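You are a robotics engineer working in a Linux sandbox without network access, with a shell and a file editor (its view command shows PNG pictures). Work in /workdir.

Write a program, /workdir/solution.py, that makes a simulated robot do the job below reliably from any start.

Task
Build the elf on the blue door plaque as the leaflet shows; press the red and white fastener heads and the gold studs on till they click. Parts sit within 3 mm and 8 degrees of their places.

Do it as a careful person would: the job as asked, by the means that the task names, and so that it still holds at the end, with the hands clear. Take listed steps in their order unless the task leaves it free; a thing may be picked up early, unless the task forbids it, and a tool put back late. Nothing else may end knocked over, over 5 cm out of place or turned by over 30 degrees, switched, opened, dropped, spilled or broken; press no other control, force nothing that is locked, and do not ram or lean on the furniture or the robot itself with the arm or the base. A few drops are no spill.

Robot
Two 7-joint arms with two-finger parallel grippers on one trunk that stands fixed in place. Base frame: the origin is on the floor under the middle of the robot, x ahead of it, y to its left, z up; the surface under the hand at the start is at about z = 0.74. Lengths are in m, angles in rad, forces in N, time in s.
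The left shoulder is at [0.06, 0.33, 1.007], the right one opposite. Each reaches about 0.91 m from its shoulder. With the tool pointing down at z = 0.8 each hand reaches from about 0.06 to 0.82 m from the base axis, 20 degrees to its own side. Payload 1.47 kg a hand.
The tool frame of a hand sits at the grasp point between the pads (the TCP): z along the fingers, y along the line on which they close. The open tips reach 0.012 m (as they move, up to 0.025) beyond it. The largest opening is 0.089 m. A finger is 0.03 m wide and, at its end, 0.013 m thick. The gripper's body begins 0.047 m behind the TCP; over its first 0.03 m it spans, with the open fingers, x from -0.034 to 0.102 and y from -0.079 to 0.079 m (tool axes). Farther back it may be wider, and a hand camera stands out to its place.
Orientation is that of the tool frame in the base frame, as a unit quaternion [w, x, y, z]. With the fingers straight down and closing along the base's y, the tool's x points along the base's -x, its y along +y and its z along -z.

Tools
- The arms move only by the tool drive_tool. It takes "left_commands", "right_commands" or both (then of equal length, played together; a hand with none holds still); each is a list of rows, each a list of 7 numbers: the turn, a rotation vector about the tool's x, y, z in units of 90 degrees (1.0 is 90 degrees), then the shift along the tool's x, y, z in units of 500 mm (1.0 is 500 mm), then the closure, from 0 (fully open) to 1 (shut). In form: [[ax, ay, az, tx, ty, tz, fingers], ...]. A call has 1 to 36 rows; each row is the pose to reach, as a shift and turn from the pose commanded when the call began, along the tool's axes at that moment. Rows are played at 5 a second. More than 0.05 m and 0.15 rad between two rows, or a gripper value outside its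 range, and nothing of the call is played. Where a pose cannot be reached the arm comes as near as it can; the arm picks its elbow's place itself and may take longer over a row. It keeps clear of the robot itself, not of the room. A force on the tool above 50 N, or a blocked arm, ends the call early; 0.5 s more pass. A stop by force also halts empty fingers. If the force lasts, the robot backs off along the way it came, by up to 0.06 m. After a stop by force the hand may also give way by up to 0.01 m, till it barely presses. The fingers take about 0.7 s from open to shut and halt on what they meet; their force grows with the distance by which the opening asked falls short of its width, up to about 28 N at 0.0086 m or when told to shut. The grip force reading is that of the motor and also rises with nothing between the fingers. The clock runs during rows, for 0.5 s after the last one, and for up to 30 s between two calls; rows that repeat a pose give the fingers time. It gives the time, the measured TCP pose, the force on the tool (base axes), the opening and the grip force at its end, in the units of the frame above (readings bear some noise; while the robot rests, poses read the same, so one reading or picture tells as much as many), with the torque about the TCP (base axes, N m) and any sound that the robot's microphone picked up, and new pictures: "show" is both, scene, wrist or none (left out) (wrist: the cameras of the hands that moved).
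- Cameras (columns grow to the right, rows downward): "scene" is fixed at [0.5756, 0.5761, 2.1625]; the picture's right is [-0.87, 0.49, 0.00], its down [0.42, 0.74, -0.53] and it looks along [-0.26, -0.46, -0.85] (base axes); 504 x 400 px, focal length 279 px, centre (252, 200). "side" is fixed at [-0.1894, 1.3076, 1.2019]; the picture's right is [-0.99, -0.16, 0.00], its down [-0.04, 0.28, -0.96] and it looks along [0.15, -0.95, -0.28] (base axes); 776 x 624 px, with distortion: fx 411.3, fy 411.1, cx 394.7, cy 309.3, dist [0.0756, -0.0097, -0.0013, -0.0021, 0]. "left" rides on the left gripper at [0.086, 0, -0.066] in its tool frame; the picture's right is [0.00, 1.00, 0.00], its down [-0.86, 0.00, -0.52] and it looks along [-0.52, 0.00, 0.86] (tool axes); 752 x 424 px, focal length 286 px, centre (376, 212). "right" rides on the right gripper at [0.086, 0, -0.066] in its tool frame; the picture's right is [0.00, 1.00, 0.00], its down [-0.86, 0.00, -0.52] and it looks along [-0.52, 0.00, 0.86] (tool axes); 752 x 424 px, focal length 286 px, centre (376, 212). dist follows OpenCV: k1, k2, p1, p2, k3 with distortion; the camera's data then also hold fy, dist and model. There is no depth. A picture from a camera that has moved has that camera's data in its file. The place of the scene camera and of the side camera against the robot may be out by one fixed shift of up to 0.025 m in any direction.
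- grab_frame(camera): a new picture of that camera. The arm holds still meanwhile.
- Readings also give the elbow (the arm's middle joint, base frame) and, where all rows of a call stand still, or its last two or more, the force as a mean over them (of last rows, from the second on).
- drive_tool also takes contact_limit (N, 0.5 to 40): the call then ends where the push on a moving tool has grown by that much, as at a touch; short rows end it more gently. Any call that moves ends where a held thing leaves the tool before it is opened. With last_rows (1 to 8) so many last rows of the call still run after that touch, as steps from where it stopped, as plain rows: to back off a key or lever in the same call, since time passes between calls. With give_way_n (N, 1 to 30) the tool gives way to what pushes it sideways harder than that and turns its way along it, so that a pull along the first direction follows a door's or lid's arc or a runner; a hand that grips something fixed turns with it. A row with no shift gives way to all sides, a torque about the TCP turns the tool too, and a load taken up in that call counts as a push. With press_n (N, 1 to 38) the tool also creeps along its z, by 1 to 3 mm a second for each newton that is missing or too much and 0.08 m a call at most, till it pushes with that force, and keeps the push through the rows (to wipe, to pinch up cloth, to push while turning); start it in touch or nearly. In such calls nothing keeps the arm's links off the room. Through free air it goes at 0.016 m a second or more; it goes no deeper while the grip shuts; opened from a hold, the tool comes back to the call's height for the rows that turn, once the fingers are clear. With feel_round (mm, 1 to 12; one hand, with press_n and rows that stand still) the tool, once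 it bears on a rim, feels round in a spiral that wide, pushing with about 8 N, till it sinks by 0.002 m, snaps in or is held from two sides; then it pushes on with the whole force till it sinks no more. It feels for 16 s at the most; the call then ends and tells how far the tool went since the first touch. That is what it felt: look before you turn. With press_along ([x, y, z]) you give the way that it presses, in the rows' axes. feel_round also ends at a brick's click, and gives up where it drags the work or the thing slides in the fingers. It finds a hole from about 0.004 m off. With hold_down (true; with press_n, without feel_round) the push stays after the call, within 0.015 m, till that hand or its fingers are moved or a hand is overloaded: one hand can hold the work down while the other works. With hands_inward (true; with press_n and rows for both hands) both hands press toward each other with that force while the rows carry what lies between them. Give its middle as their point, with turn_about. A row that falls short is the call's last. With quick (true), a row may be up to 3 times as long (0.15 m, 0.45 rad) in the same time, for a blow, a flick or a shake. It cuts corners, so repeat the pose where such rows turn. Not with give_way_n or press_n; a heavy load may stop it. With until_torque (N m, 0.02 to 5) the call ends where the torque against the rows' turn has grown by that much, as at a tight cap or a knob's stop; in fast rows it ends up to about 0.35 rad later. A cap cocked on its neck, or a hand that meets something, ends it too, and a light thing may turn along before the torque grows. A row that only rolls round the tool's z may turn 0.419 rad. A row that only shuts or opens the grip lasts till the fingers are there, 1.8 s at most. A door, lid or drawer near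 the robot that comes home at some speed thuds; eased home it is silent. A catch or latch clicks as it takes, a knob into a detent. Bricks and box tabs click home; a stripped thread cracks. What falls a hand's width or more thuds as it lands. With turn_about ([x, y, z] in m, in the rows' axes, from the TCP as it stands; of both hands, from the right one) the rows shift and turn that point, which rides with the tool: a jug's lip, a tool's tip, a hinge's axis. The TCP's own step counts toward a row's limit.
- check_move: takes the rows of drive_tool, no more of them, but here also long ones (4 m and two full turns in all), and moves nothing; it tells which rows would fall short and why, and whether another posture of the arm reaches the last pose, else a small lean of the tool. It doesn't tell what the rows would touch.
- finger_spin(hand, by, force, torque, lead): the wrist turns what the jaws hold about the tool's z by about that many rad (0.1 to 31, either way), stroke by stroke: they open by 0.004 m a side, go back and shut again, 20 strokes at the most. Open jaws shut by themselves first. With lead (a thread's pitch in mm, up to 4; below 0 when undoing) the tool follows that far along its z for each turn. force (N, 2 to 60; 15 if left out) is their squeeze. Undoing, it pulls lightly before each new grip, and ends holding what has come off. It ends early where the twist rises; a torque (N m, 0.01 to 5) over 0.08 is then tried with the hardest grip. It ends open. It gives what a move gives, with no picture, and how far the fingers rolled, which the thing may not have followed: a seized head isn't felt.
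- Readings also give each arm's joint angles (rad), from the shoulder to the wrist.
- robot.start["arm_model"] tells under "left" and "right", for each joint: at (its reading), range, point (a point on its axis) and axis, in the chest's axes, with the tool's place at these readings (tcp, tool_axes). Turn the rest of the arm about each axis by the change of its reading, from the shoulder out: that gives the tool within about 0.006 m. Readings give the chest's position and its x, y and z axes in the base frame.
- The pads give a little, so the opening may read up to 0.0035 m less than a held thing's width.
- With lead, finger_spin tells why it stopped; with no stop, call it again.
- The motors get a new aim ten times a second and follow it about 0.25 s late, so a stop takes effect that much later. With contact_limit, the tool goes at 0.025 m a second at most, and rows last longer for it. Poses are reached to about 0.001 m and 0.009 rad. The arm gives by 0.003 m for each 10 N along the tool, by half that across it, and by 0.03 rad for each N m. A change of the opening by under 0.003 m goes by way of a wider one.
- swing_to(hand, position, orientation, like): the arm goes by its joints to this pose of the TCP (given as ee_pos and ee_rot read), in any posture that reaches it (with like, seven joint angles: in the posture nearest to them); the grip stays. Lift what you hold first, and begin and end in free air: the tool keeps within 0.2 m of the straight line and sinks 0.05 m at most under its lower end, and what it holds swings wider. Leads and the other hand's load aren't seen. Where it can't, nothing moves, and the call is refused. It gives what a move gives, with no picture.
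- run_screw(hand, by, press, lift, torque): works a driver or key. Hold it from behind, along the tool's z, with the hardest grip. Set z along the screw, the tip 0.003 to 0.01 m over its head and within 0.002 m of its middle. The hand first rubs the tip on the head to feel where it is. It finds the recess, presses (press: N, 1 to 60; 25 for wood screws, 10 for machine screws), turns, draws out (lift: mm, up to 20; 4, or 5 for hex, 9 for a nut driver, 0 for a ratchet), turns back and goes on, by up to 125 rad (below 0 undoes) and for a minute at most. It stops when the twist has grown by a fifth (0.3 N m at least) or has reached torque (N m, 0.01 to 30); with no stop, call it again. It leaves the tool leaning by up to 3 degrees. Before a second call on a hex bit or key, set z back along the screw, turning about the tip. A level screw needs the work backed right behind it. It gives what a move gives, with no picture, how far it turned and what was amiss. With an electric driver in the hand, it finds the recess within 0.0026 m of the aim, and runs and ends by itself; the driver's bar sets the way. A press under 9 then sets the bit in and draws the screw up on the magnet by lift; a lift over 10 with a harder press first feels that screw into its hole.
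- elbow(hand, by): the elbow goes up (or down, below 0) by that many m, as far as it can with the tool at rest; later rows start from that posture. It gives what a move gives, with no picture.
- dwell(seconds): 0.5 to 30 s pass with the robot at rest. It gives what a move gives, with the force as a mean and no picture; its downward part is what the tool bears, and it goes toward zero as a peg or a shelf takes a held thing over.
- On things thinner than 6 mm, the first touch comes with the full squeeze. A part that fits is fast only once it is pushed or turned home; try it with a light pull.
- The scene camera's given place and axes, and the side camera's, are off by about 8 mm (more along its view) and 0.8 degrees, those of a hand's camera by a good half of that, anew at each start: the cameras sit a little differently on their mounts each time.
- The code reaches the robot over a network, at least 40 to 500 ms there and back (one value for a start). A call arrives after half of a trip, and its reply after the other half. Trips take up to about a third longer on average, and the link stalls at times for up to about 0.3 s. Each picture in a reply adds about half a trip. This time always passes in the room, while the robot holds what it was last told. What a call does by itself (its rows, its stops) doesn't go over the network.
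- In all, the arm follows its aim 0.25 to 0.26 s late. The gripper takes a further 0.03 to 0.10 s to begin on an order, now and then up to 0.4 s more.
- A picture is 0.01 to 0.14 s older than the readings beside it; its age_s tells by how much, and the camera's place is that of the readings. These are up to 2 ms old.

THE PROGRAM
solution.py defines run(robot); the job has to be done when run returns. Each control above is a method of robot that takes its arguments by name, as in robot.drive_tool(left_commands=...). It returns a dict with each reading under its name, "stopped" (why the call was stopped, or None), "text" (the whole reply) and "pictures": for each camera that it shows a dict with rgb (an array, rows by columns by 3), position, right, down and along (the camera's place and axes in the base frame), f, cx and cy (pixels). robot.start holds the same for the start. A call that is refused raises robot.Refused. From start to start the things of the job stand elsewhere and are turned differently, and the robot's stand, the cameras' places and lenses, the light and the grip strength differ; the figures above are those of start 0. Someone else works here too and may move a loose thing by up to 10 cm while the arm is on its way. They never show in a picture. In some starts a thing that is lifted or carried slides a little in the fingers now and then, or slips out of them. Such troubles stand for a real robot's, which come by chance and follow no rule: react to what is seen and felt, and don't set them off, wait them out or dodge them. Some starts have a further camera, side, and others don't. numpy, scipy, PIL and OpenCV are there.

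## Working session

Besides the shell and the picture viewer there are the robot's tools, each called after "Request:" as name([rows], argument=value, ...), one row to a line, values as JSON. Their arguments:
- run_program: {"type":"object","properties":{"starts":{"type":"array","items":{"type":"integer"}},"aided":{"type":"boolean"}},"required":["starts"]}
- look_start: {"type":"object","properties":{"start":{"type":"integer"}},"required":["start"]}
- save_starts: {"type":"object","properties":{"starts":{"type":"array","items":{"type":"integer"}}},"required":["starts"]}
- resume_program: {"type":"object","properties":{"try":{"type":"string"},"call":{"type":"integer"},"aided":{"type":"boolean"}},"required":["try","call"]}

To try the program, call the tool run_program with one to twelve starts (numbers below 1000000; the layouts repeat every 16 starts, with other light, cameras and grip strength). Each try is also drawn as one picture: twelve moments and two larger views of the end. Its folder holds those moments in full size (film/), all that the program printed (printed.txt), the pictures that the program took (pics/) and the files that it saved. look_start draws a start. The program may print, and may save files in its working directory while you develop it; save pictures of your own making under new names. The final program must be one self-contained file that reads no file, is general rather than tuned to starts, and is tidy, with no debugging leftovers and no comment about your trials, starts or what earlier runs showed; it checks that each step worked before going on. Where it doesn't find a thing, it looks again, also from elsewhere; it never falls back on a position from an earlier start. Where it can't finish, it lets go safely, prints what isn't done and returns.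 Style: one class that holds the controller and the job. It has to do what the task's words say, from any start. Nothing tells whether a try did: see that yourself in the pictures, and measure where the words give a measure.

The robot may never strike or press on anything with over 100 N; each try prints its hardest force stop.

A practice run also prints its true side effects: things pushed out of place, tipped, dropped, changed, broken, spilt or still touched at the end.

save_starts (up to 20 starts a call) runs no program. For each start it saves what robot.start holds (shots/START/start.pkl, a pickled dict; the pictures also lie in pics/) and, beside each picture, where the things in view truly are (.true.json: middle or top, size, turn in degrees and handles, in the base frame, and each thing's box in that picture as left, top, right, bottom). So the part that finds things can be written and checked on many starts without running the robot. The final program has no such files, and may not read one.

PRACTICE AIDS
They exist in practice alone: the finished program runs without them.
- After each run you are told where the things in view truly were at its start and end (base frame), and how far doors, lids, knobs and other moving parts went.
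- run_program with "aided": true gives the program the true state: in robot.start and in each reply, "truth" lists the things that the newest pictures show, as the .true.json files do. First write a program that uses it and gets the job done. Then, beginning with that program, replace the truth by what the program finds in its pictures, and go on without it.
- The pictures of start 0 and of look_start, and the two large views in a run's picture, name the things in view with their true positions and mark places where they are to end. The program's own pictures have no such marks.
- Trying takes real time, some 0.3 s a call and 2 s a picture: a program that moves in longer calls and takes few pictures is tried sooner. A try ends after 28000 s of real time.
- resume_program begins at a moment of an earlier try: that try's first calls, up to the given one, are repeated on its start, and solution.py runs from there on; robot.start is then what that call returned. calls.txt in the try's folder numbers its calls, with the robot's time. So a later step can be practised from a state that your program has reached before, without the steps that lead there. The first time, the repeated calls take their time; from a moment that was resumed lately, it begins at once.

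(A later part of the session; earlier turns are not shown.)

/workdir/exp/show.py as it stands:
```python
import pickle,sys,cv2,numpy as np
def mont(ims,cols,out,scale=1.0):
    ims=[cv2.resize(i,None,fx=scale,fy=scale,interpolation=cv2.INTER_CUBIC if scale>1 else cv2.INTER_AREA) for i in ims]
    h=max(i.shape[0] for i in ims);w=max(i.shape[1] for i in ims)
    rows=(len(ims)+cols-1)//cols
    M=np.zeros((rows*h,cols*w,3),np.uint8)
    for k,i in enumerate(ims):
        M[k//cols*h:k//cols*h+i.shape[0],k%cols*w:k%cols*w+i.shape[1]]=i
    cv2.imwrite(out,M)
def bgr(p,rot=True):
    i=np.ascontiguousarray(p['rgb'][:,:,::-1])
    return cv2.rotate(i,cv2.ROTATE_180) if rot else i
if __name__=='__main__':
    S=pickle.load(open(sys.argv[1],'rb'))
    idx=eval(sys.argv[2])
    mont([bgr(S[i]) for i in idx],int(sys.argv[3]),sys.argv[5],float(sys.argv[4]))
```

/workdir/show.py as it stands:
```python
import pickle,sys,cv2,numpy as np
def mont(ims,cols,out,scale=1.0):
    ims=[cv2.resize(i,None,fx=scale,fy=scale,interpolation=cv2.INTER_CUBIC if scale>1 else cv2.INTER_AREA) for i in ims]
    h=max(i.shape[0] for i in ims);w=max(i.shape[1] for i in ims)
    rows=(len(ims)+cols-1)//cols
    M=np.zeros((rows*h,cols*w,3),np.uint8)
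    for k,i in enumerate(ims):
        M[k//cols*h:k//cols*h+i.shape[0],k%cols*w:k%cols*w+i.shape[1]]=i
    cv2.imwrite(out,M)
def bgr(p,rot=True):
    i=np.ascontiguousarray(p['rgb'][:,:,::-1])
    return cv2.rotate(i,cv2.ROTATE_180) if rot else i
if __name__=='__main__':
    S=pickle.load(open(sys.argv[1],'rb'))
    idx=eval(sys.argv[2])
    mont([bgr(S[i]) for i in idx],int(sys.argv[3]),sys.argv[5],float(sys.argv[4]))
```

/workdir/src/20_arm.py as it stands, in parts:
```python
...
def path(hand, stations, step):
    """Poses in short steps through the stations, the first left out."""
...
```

Request:
run_program(starts=[18,19,20,21,22,23,24], aided=true)

```text
start 18: the program ran to its end; ended at 101 s after 52 calls; force stops 0; side effects: none; picture: runs/011_start18/film.png
truly, at the start (base frame, m): door plaque middle [0.656, 0.02, 0.756], turned -91.0 degrees; elf hand middle [0.655, -0.436, 0.747], turned 110.0 degrees; elf boot middle [0.793, -0.226, 0.749], turned 120.0 degrees; elf hand middle [0.59, 0.388, 0.758], turned -146.0 degrees; elf boot middle [0.541, 0.205, 0.754], turned 77.0 degrees; elf sleeve middle [0.477, -0.354, 0.747], turned -17.0 degrees; elf sleeve middle [0.852, 0.319, 0.743], turned -107.0 degrees; elf thigh middle [0.56, 0.494, 0.743], turned 162.0 degrees; elf thigh middle [0.45, 0.412, 0.744], turned 34.0 degrees; elf tunic middle [0.647, -0.186, 0.763], turned 6.0 degrees; elf head middle [0.709, 0.395, 0.764], turned -78.0 degrees; fastener head middle [0.91, -0.317, 0.745], turned -163.0 degrees; fastener head middle [0.785, -0.22, 0.751], turned -162.0 degrees; fastener head middle [0.49, -0.398, 0.751], turned 9.0 degrees; fastener head middle [0.532, -0.438, 0.745], turned 54.0 degrees; fastener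 head middle [0.5, -0.145, 0.751], turned -61.0 degrees
truly, at the end (base frame, m): door plaque middle [0.656, 0.02, 0.756], turned -91.0 degrees; elf hand middle [0.655, -0.436, 0.747], turned 110.0 degrees; elf boot middle [0.793, -0.226, 0.749], turned 120.0 degrees; elf hand middle [0.59, 0.388, 0.758], turned -146.0 degrees; elf boot middle [0.541, 0.205, 0.754], turned 77.0 degrees; elf sleeve middle [0.477, -0.354, 0.747], turned -17.0 degrees; elf sleeve middle [0.852, 0.319, 0.743], turned -107.0 degrees; elf thigh middle [0.56, 0.494, 0.743], turned 162.0 degrees; elf thigh middle [0.45, 0.412, 0.744], turned 34.0 degrees; elf tunic middle [0.647, -0.186, 0.763], turned 6.0 degrees; elf head middle [0.709, 0.395, 0.764], turned -78.0 degrees; fastener head middle [0.49, -0.398, 0.751], turned 9.0 degrees; fastener head middle [0.532, -0.438, 0.745], turned 54.0 degrees; fastener head middle [0.5, -0.145, 0.751], turned -61.0 degrees; fastener head middle [0.552, -0.266, 0.751], turned -151.0 degrees; fastener head middle [0.607, -0.275, 0.751], turned -74.0 degrees
left 5 scatter 0.13 [ 2.02 -5.04 -5.83 -0.06  0.53  0.54] [654.43  19.76 753.6   -0.04   0.02 -91.01]
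right 5 scatter 0.12 [-0.67 -3.23 -8.22 -0.61  0.16 -0.11] [655.66  20.24 754.84   0.05   0.03 -90.96]
SWING [ 1.23  1.47 -1.25  1.09  3.08 -0.18 -1.7 ] [ 1.34  1.48 -1.45  1.64 -0.54 -0.31  1.98]
SWING [ 0.45  0.81 -1.61  1.69 -2.33 -1.52  2.4 ] [-0.48 -0.24 -0.    2.21  0.    1.18 -0.  ]

start 19: the program ran to its end; ended at 99 s after 48 calls; force stops 0; side effects: none; picture: runs/011_start19/film.png
truly, at the start (base frame, m): door plaque middle [0.609, -0.074, 0.756], turned -89.0 degrees; elf hand middle [0.421, -0.419, 0.746], turned 134.0 degrees; elf boot middle [0.726, -0.517, 0.749], turned 10.0 degrees; elf hand middle [0.693, 0.326, 0.754], turned -140.0 degrees; elf boot middle [0.537, 0.139, 0.753], turned 93.0 degrees; elf sleeve middle [0.581, -0.362, 0.749], turned 119.0 degrees; elf sleeve middle [0.78, 0.195, 0.754], turned 82.0 degrees; elf thigh middle [0.484, 0.256, 0.747], turned -25.0 degrees; elf thigh middle [0.611, 0.427, 0.743], turned -116.0 degrees; elf tunic middle [0.747, -0.342, 0.758], turned 29.0 degrees; elf head middle [0.828, 0.306, 0.757], turned -7.0 degrees; fastener head middle [0.409, -0.341, 0.745], turned 135.0 degrees; fastener head middle [0.462, -0.316, 0.751], turned 40.0 degrees; fastener head middle [0.586, -0.225, 0.748], turned 154.0 degrees; fastener head middle [0.631, -0.56, 0.745], turned 158.0 degrees; fastener head middle [0.825, -0.411, 0.745], turned -166.0 degrees
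truly, at the end (base frame, m): door plaque middle [0.609, -0.074, 0.756], turned -89.0 degrees; elf hand middle [0.421, -0.419, 0.746], turned 134.0 degrees; elf boot middle [0.726, -0.517, 0.749], turned 10.0 degrees; elf hand middle [0.693, 0.326, 0.754], turned -140.0 degrees; elf boot middle [0.537, 0.139, 0.753], turned 93.0 degrees; elf sleeve middle [0.581, -0.362, 0.749], turned 119.0 degrees; elf thigh middle [0.484, 0.256, 0.747], turned -25.0 degrees; elf thigh middle [0.611, 0.427, 0.743], turned -116.0 degrees; elf tunic middle [0.747, -0.342, 0.758], turned 29.0 degrees; elf head middle [0.828, 0.306, 0.757], turned -7.0 degrees; fastener head middle [0.409, -0.341, 0.745], turned 135.0 degrees; fastener head middle [0.462, -0.316, 0.751], turned 40.0 degrees; fastener head middle [0.586, -0.225, 0.748], turned 154.0 degrees; fastener head middle [0.6, -0.275, 0.751], turned 16.0 degrees; fastener head middle [0.552, -0.439, 0.751], turned -14.0 degrees; large stud middle [0.405, -0.239, 0.746], turned 135.0 degrees
SWING [-2.6  -1.89  0.46  2.04  1.34  2.69  3.06] [-0.15 -0.37 -0.02  2.23 -0.    1.28 -1.96]
left 5 scatter 0.14 [ 4.24  0.28  0.2   0.17  0.06 -0.11] [608.44 -73.38 753.44   0.01   0.02 -89.42]
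right 5 scatter 0.14 [ 2.26 -0.49 -1.2   0.02 -0.16  0.31] [609.2  -75.01 755.02  -0.12  -0.03 -89.74]

start 20: the program ran to its end; ended at 114 s after 55 calls; force stops 0; side effects: none; picture: runs/011_start20/film.png
truly, at the start (base frame, m): door plaque middle [0.654, 0.035, 0.756], turned -88.0 degrees; elf hand middle [0.525, -0.341, 0.749], turned 68.0 degrees; elf boot middle [0.768, -0.437, 0.747], turned -30.0 degrees; elf hand middle [0.605, 0.52, 0.746], turned 178.0 degrees; elf boot middle [0.654, 0.28, 0.758], turned -68.0 degrees; elf sleeve middle [0.637, -0.396, 0.754], turned -28.0 degrees; elf sleeve middle [0.761, 0.259, 0.754], turned -62.0 degrees; elf thigh middle [0.53, 0.3, 0.758], turned 102.0 degrees; elf thigh middle [0.499, 0.395, 0.751], turned 172.0 degrees; elf tunic middle [0.725, -0.227, 0.763], turned -103.0 degrees; elf head middle [0.811, 0.373, 0.758], turned 91.0 degrees; fastener head middle [0.587, -0.467, 0.745], turned -124.0 degrees; fastener head middle [0.655, -0.256, 0.751], turned 112.0 degrees; fastener head middle [0.587, -0.264, 0.751], turned -84.0 degrees; fastener head middle [0.646, -0.463, 0.745], turned 65.0 degrees; fastener head middle [0.851, -0.143, 0.745], turned -141.0 degrees
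truly, at the end (base frame, m): door plaque middle [0.654, 0.035, 0.756], turned -88.0 degrees; elf hand middle [0.525, -0.341, 0.749], turned 68.0 degrees; elf boot middle [0.768, -0.437, 0.747], turned -30.0 degrees; elf hand middle [0.605, 0.52, 0.746], turned 178.0 degrees; elf boot middle [0.654, 0.28, 0.758], turned -68.0 degrees; elf sleeve middle [0.637, -0.396, 0.754], turned -28.0 degrees; elf sleeve middle [0.761, 0.259, 0.754], turned -62.0 degrees; elf thigh middle [0.53, 0.3, 0.758], turned 102.0 degrees; elf thigh middle [0.499, 0.395, 0.751], turned 172.0 degrees; elf tunic middle [0.725, -0.227, 0.763], turned -103.0 degrees; elf head middle [0.811, 0.373, 0.758], turned 91.0 degrees; fastener head middle [0.587, -0.467, 0.745], turned -124.0 degrees; fastener head middle [0.655, -0.256, 0.751], turned 112.0 degrees; fastener head middle [0.587, -0.264, 0.751], turned -84.0 degrees; fastener head middle [0.608, -0.193, 0.751], turned -11.0 degrees; fastener head middle [0.523, -0.414, 0.751], turned 21.0 degrees
left 5 scatter 0.15 [-5.13 -4.22  4.61 -0.1   0.04 -0.11] [654.74  36.38 752.88   0.03   0.05 -88.12]
SWING [ 0.84  0.54 -0.63  1.77 -2.31  0.1   2.71] [ 1.21  0.81 -1.07  2.09 -0.28 -0.41  1.  ]
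right 5 scatter 0.13 [-0.38  0.86 -1.94  0.06 -0.12  0.28] [654.28  34.17 754.99  -0.02   0.11 -87.81]
SWING [ 1.22  1.48 -1.25  1.02  3.08 -0.24 -1.69] [ 1.34  1.47 -1.47  1.58 -0.74 -0.27  2.18]
SWING [ 0.43  0.81 -1.58  1.66 -2.32 -1.52  2.41] [-0.48 -0.22 -0.01  2.19  0.01  1.17 -0.01]

start 21: the program ran to its end; ended at 110 s after 52 calls; force stops 0; side effects: none; picture: runs/011_start21/film.png
truly, at the start (base frame, m): door plaque middle [0.602, 0.075, 0.756], turned -90.0 degrees; elf hand middle [0.437, -0.166, 0.748], turned -12.0 degrees; elf boot middle [0.735, -0.314, 0.756], turned -137.0 degrees; elf hand middle [0.589, 0.448, 0.758], turned 111.0 degrees; elf boot middle [0.623, 0.348, 0.758], turned -68.0 degrees; elf sleeve middle [0.556, -0.254, 0.749], turned 69.0 degrees; elf sleeve middle [0.732, 0.355, 0.756], turned -180.0 degrees; elf thigh middle [0.519, 0.356, 0.757], turned -172.0 degrees; elf thigh middle [0.484, 0.441, 0.749], turned 28.0 degrees; elf tunic middle [0.583, -0.132, 0.762], turned 175.0 degrees; elf head middle [0.788, 0.507, 0.757], turned 139.0 degrees; fastener head middle [0.645, -0.311, 0.751], turned 0.0 degrees; fastener head middle [0.408, -0.078, 0.745], turned 67.0 degrees; fastener head middle [0.414, -0.011, 0.745], turned 17.0 degrees; fastener head middle [0.751, -0.407, 0.745], turned 91.0 degrees; fastener head middle [0.539, -0.337, 0.751], turned 126.0 degrees
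truly, at the end (base frame, m): door plaque middle [0.602, 0.075, 0.756], turned -90.0 degrees; elf hand middle [0.437, -0.166, 0.748], turned -12.0 degrees; elf boot middle [0.735, -0.314, 0.756], turned -137.0 degrees; elf hand middle [0.589, 0.448, 0.758], turned 111.0 degrees; elf boot middle [0.623, 0.348, 0.758], turned -68.0 degrees; elf sleeve middle [0.556, -0.254, 0.749], turned 69.0 degrees; elf sleeve middle [0.732, 0.355, 0.756], turned -180.0 degrees; elf thigh middle [0.519, 0.356, 0.757], turned -172.0 degrees; elf thigh middle [0.484, 0.441, 0.749], turned 28.0 degrees; elf tunic middle [0.583, -0.132, 0.762], turned 175.0 degrees; elf head middle [0.788, 0.507, 0.757], turned 139.0 degrees; fastener head middle [0.645, -0.311, 0.751], turned 0.0 degrees; fastener head middle [0.408, -0.078, 0.745], turned 67.0 degrees; fastener head middle [0.414, -0.011, 0.745], turned 17.0 degrees; fastener head middle [0.539, -0.337, 0.751], turned 126.0 degrees; fastener head middle [0.549, -0.194, 0.751], turned -98.0 degrees
left 5 scatter 0.10 [ 0.3   0.36 -0.23 -0.37 -0.05 -0.11] [602.22  75.84 753.17  -0.04   0.04 -89.89]
SWING [ 0.91  0.35 -0.68  2.02 -2.52  0.2   2.84] [ 1.36  0.77 -1.22  2.33 -0.32 -0.54  1.01]
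right 5 scatter 0.13 [-3.1   4.39  7.36 -0.2  -0.3  -0.13] [601.97  73.8  755.27   0.06   0.07 -89.73]
SWING [ 1.39  1.49 -1.28  1.14  3.08 -0.27 -1.64] [ 1.51  1.44 -1.48  1.66 -0.97 -0.2   2.4 ]

start 22: the program ran to its end; ended at 105 s after 52 calls; force stops 0; side effects: none; picture: runs/011_start22/film.png
truly, at the start (base frame, m): door plaque middle [0.59, 0.04, 0.756], turned 88.0 degrees; elf hand middle [0.519, -0.263, 0.749], turned -108.0 degrees; elf boot middle [0.719, -0.387, 0.756], turned 159.0 degrees; elf hand middle [0.606, 0.485, 0.747], turned -35.0 degrees; elf boot middle [0.645, 0.253, 0.758], turned -53.0 degrees; elf sleeve middle [0.5, -0.17, 0.749], turned -3.0 degrees; elf sleeve middle [0.613, 0.377, 0.758], turned 126.0 degrees; elf thigh middle [0.554, 0.378, 0.754], turned 88.0 degrees; elf thigh middle [0.418, 0.333, 0.743], turned 89.0 degrees; elf tunic middle [0.758, -0.242, 0.757], turned 71.0 degrees; elf head middle [0.843, 0.4, 0.756], turned 170.0 degrees; fastener head middle [0.747, -0.301, 0.751], turned -81.0 degrees; fastener head middle [0.611, -0.456, 0.745], turned -127.0 degrees; fastener head middle [0.462, -0.287, 0.751], turned -22.0 degrees; fastener head middle [0.65, -0.359, 0.751], turned 20.0 degrees; fastener head middle [0.422, -0.46, 0.745], turned 164.0 degrees
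truly, at the end (base frame, m): door plaque middle [0.59, 0.04, 0.756], turned 88.0 degrees; elf hand middle [0.519, -0.263, 0.749], turned -108.0 degrees; elf boot middle [0.719, -0.387, 0.756], turned 159.0 degrees; elf hand middle [0.606, 0.485, 0.747], turned -35.0 degrees; elf boot middle [0.645, 0.253, 0.758], turned -53.0 degrees; elf sleeve middle [0.5, -0.17, 0.749], turned -3.0 degrees; elf sleeve middle [0.613, 0.377, 0.758], turned 126.0 degrees; elf thigh middle [0.554, 0.378, 0.754], turned 88.0 degrees; elf thigh middle [0.418, 0.333, 0.743], turned 89.0 degrees; elf tunic middle [0.758, -0.242, 0.757], turned 71.0 degrees; elf head middle [0.843, 0.4, 0.756], turned 170.0 degrees; fastener head middle [0.462, -0.287, 0.751], turned -22.0 degrees; fastener head middle [0.422, -0.46, 0.745], turned 164.0 degrees; fastener head middle [0.457, -0.118, 0.745], turned 51.0 degrees; fastener head middle [0.422, -0.295, 0.745], turned 81.0 degrees; fastener head middle [0.509, -0.456, 0.745], turned 122.0 degrees
left 5 scatter 0.14 [ 1.71 -0.7   3.72 -0.11 -0.29 -0.25] [589.71  40.58 753.21   0.05  -0.03  88.8 ]
SWING [ 0.46  0.27 -0.12  2.1  -2.24  0.36  2.48] [ 1.51  1.29 -1.61  2.2  -0.89 -0.75  1.98]
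SWING [ 1.51  1.31 -1.61  2.21 -0.87 -0.76  1.97] [ 1.52  1.23 -1.57  2.23 -0.84 -0.71  1.88]
right 5 scatter 0.15 [-6.97 -1.2  -5.3  -0.51 -0.31 -0.62] [591.66  40.42 755.2    0.01  -0.05  88.69]

start 23: the program ran to its end; ended at 82 s after 49 calls; force stops 0; side effects: none; picture: runs/011_start23/film.png
truly, at the start (base frame, m): door plaque middle [0.658, -0.07, 0.756], turned -91.0 degrees; elf hand middle [0.609, -0.272, 0.756], turned -126.0 degrees; elf boot middle [0.735, -0.502, 0.749], turned 94.0 degrees; elf hand middle [0.508, 0.414, 0.743], turned 88.0 degrees; elf boot middle [0.691, 0.165, 0.757], turned -87.0 degrees; elf sleeve middle [0.501, -0.39, 0.749], turned -88.0 degrees; elf sleeve middle [0.834, 0.198, 0.749], turned 113.0 degrees; elf thigh middle [0.673, 0.264, 0.749], turned -137.0 degrees; elf thigh middle [0.6, 0.325, 0.755], turned -165.0 degrees; elf tunic middle [0.795, -0.359, 0.758], turned -105.0 degrees; elf head middle [0.815, 0.352, 0.76], turned -53.0 degrees; fastener head middle [0.599, -0.374, 0.751], turned -2.0 degrees; fastener head middle [0.546, -0.56, 0.745], turned 63.0 degrees; fastener head middle [0.62, -0.549, 0.745], turned 177.0 degrees; fastener head middle [0.498, -0.545, 0.745], turned 164.0 degrees; fastener head middle [0.654, -0.552, 0.745], turned 59.0 degrees
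truly, at the end (base frame, m): door plaque middle [0.658, -0.07, 0.756], turned -91.0 degrees; elf hand middle [0.609, -0.272, 0.756], turned -126.0 degrees; elf boot middle [0.735, -0.502, 0.749], turned 94.0 degrees; elf hand middle [0.508, 0.414, 0.743], turned 88.0 degrees; elf boot middle [0.691, 0.165, 0.757], turned -87.0 degrees; elf sleeve middle [0.501, -0.39, 0.749], turned -88.0 degrees; elf sleeve middle [0.834, 0.198, 0.749], turned 113.0 degrees; elf thigh middle [0.673, 0.264, 0.749], turned -137.0 degrees; elf thigh middle [0.6, 0.325, 0.755], turned -165.0 degrees; elf tunic middle [0.795, -0.359, 0.758], turned -105.0 degrees; elf head middle [0.815, 0.352, 0.76], turned -53.0 degrees; fastener head middle [0.599, -0.374, 0.751], turned -2.0 degrees; fastener head middle [0.498, -0.545, 0.745], turned 164.0 degrees; fastener head middle [0.503, -0.234, 0.751], turned -121.0 degrees; fastener head middle [0.524, -0.446, 0.751], turned -178.0 degrees; large stud middle [0.454, -0.244, 0.746], turned -109.0 degrees
SWING [-2.63  0.38  2.27  2.17 -0.3   1.23  0.26] [-0.49 -0.23  0.    2.19  0.    1.18 -0.01]
left 5 scatter 0.13 [ 1.06 -1.12  6.22  0.25 -0.19  0.08] [657.12 -71.05 753.41   0.17  -0.18 -90.93]
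right 5 scatter 0.12 [-2.79  2.38 -1.96  0.12  0.06 -0.49] [656.8  -69.31 755.51   0.06   0.02 -90.77]

start 24: the program ran to its end; ended at 88 s after 49 calls; force stops 0; side effects: none; picture: runs/011_start24/film.png
truly, at the start (base frame, m): door plaque middle [0.676, 0.073, 0.756], turned 90.0 degrees; elf hand middle [0.582, -0.279, 0.749], turned 6.0 degrees; elf boot middle [0.79, -0.338, 0.754], turned 15.0 degrees; elf hand middle [0.652, 0.464, 0.758], turned -152.0 degrees; elf boot middle [0.729, 0.316, 0.749], turned -3.0 degrees; elf sleeve middle [0.562, -0.173, 0.749], turned 176.0 degrees; elf sleeve middle [0.649, 0.303, 0.756], turned -109.0 degrees; elf thigh middle [0.828, 0.33, 0.753], turned 108.0 degrees; elf thigh middle [0.518, 0.5, 0.747], turned -48.0 degrees; elf tunic middle [0.703, -0.143, 0.762], turned -161.0 degrees; elf head middle [0.81, 0.514, 0.76], turned 94.0 degrees; fastener head middle [0.795, -0.253, 0.751], turned 45.0 degrees; fastener head middle [0.721, -0.255, 0.751], turned 135.0 degrees; fastener head middle [0.869, -0.066, 0.745], turned -114.0 degrees; fastener head middle [0.505, -0.341, 0.751], turned -62.0 degrees; fastener head middle [0.635, -0.41, 0.745], turned 20.0 degrees
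truly, at the end (base frame, m): door plaque middle [0.676, 0.073, 0.756], turned 90.0 degrees; elf hand middle [0.582, -0.279, 0.749], turned 6.0 degrees; elf boot middle [0.79, -0.338, 0.754], turned 15.0 degrees; elf hand middle [0.652, 0.464, 0.758], turned -152.0 degrees; elf boot middle [0.729, 0.316, 0.749], turned -3.0 degrees; elf sleeve middle [0.562, -0.173, 0.749], turned 176.0 degrees; elf sleeve middle [0.649, 0.303, 0.756], turned -109.0 degrees; elf thigh middle [0.828, 0.33, 0.753], turned 108.0 degrees; elf thigh middle [0.518, 0.5, 0.747], turned -48.0 degrees; elf tunic middle [0.703, -0.143, 0.762], turned -161.0 degrees; elf head middle [0.81, 0.514, 0.76], turned 94.0 degrees; fastener head middle [0.505, -0.341, 0.751], turned -62.0 degrees; fastener head middle [0.577, -0.411, 0.745], turned -134.0 degrees; fastener head middle [0.531, -0.188, 0.751], turned 92.0 degrees; fastener head middle [0.502, -0.389, 0.745], turned 129.0 degrees; large stud middle [0.474, -0.207, 0.746], turned 56.0 degrees
left 5 scatter 0.11 [-2.34  3.51  0.28  0.27 -0.29  0.44] [676.42  73.6  753.47   0.1    0.05  90.2 ]
SWING [ 0.41  0.49 -0.23  1.76 -2.31  0.18  2.52] [ 1.12  0.88 -1.14  2.02 -0.56 -0.48  1.26]
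right 5 scatter 0.12 [-1.24 -2.98  4.34  0.11  0.1  -0.48] [675.88  72.13 754.61   0.16  -0.08  90.63]
```

```bash
cd /workdir; cat > /tmp/a.py <<'E'
import sys,glob; sys.path.insert(0,'exp')
from lib import *
ims=[]
for f in ['runs/011_start%d'%k for k in (18,19,22,24)]:
    S=pickle.load(open(f+'/shots.pkl','rb')); s=[s for s in S if s.tag=='leaflet'][-1]
    ims.append(cv2.resize(np.ascontiguousarray(s.rgb[:260,100:652,::-1]),None,fx=1.5,fy=1.5,interpolation=cv2.INTER_CUBIC))
mont(ims,2,'v/a.png')
E
python3 /tmp/a.py
```

```text
(no output)
```

View /workdir/v/a.png

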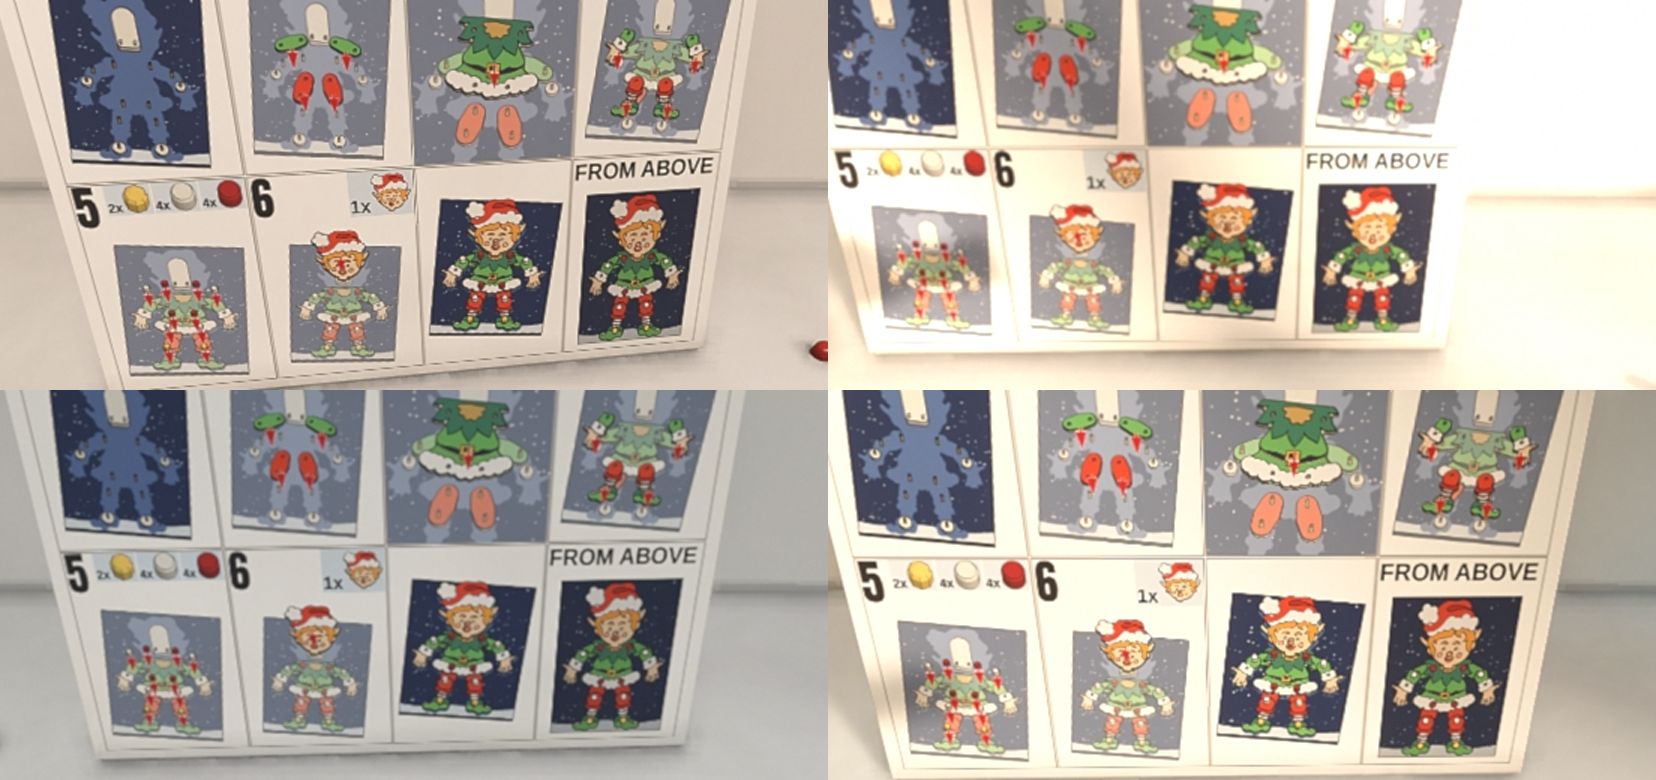

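```bash
cd /workdir && ls -la . src exp runs
```

```text
.:
total 104
drwxr-xr-x  9 agent agent  4096 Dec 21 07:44 .
drwxr-xr-x 22 root  root   4096 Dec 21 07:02 ..
-rw-r--r--  1 agent agent   292 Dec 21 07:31 build.py
drwxr-xr-x  2 agent agent  4096 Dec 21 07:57 exp
-rw-r--r--  1 agent agent   664 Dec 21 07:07 mont.py
drwxr-xr-x  2 agent agent  4096 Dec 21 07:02 pics
drwxr-xr-x 20 agent agent  4096 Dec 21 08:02 runs
-rw-r--r--  1 agent agent   712 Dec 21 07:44 sh.py
drwxr-xr-x 18 agent agent  4096 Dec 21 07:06 shots
-rw-r--r--  1 agent agent   756 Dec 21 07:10 show.py
-rw-r--r--  1 agent agent 48156 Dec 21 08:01 solution.py
drwxr-xr-x  2 agent agent  4096 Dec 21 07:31 src
drwxr-xr-x  3 agent agent  4096 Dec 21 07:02 start0
drwxr-xr-x  2 agent agent  4096 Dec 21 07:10 v

exp:
total 319472
drwxr-xr-x 2 agent agent      4096 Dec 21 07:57 .
drwxr-xr-x 9 agent agent      4096 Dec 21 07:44 ..
-rw-r--r-- 1 agent agent      2707 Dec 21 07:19 ba.pkl
-rw-r--r-- 1 agent agent      4561 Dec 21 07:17 ba.py
-rw-r--r-- 1 agent agent  43229295 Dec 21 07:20 ba2.pkl
-rw-r--r-- 1 agent agent      2086 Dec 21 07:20 ba2.py
-rw-r--r-- 1 agent agent       910 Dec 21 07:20 ba3.py
-rw-r--r-- 1 agent agent  43229329 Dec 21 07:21 ba4.pkl
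-rw-r--r-- 1 agent agent  43261250 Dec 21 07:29 ba5.pkl
-rw-r--r-- 1 agent agent      1494 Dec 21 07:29 ba5.py
-rw-r--r-- 1 agent agent      3527 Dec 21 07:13 base.py
-rw-r--r-- 1 agent agent      3100 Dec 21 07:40 common.py
-rw-r--r-- 1 agent agent      1089 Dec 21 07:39 dbg.py
-rw-r--r-- 1 agent agent      1305 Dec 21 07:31 e1.py
-rw-r--r-- 1 agent agent      1031 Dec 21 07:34 e2.py
-rw-r--r-- 1 agent agent      1085 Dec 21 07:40 e3.py
-rw-r--r-- 1 agent agent      1223 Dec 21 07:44 e4.py
-rw-r--r-- 1 agent agent      2375 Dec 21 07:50 e5.py
-rw-r--r-- 1 agent agent       917 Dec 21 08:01 e6.py
-rw-r--r-- 1 agent agent      1122 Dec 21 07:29 export.py
-rw-r--r-- 1 agent agent       976 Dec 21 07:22 he.pkl
-rw-r--r-- 1 agent agent      1073 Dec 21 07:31 ik.py
-rw-r--r-- 1 agent agent      1292 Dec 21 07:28 lib.py
-rw-r--r-- 1 agent agent 121502626 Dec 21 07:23 parts0.pkl
-rw-r--r-- 1 agent agent  68189651 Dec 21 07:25 parts1.pkl
-rw-r--r-- 1 agent agent      1592 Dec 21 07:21 pl1.py
-rw-r--r-- 1 agent agent      1753 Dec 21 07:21 pl2.py
-rw-r--r-- 1 agent agent      1152 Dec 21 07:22 pl3.py
-rw-r--r-- 1 agent agent       904 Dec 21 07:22 pl4.py
-rw-r--r-- 1 agent agent   7560128 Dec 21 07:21 plaque.npy
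-rw-r--r-- 1 agent agent       388 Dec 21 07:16 plog.py
-rw-r--r-- 1 agent agent     17761 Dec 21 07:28 polys.pkl
-rw-r--r-- 1 agent agent      2403 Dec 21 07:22 pt1.py
-rw-r--r-- 1 agent agent      2884 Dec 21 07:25 pt2.py
-rw-r--r-- 1 agent agent      4553 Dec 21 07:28 pt3.py
-rw-r--r-- 1 agent agent       756 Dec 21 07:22 show.py
-rw-r--r-- 1 agent agent      1844 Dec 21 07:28 t1.py

runs:
total 80
drwxr-xr-x 20 agent agent 4096 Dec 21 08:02 .
drwxr-xr-x  9 agent agent 4096 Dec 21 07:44 ..
drwxr-xr-x  3 agent agent 4096 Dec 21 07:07 002_start2
drwxr-xr-x  4 agent agent 4096 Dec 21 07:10 003_start0
drwxr-xr-x  4 agent agent 4096 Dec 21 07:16 004_start1
drwxr-xr-x  4 agent agent 4096 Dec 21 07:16 004_start2
drwxr-xr-x  4 agent agent 4096 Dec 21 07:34 005_start0
drwxr-xr-x  4 agent agent 4096 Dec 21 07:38 006_start0
drwxr-xr-x  4 agent agent 4096 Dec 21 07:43 007_start0
drwxr-xr-x  4 agent agent 4096 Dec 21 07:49 008_start0
drwxr-xr-x  4 agent agent 4096 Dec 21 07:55 009_start0
drwxr-xr-x  4 agent agent 4096 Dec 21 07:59 010_start16
drwxr-xr-x  4 agent agent 4096 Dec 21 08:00 010_start17
drwxr-xr-x  4 agent agent 4096 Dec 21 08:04 011_start18
drwxr-xr-x  4 agent agent 4096 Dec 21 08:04 011_start19
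drwxr-xr-x  4 agent agent 4096 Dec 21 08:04 011_start20
drwxr-xr-x  4 agent agent 4096 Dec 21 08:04 011_start21
drwxr-xr-x  4 agent agent 4096 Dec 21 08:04 011_start22
drwxr-xr-x  4 agent agent 4096 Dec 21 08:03 011_start23
drwxr-xr-x  4 agent agent 4096 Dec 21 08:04 011_start24

src:
total 60
drwxr-xr-x 2 agent agent  4096 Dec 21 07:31 .
drwxr-xr-x 9 agent agent  4096 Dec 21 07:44 ..
-rw-r--r-- 1 agent agent  2253 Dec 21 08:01 00_head.py
-rw-r--r-- 1 agent agent 11772 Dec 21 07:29 05_data.py
-rw-r--r-- 1 agent agent 18919 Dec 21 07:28 10_geometry.py
-rw-r--r-- 1 agent agent  4889 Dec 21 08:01 20_arm.py
-rw-r--r-- 1 agent agent  5211 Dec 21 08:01 40_controller.py
```

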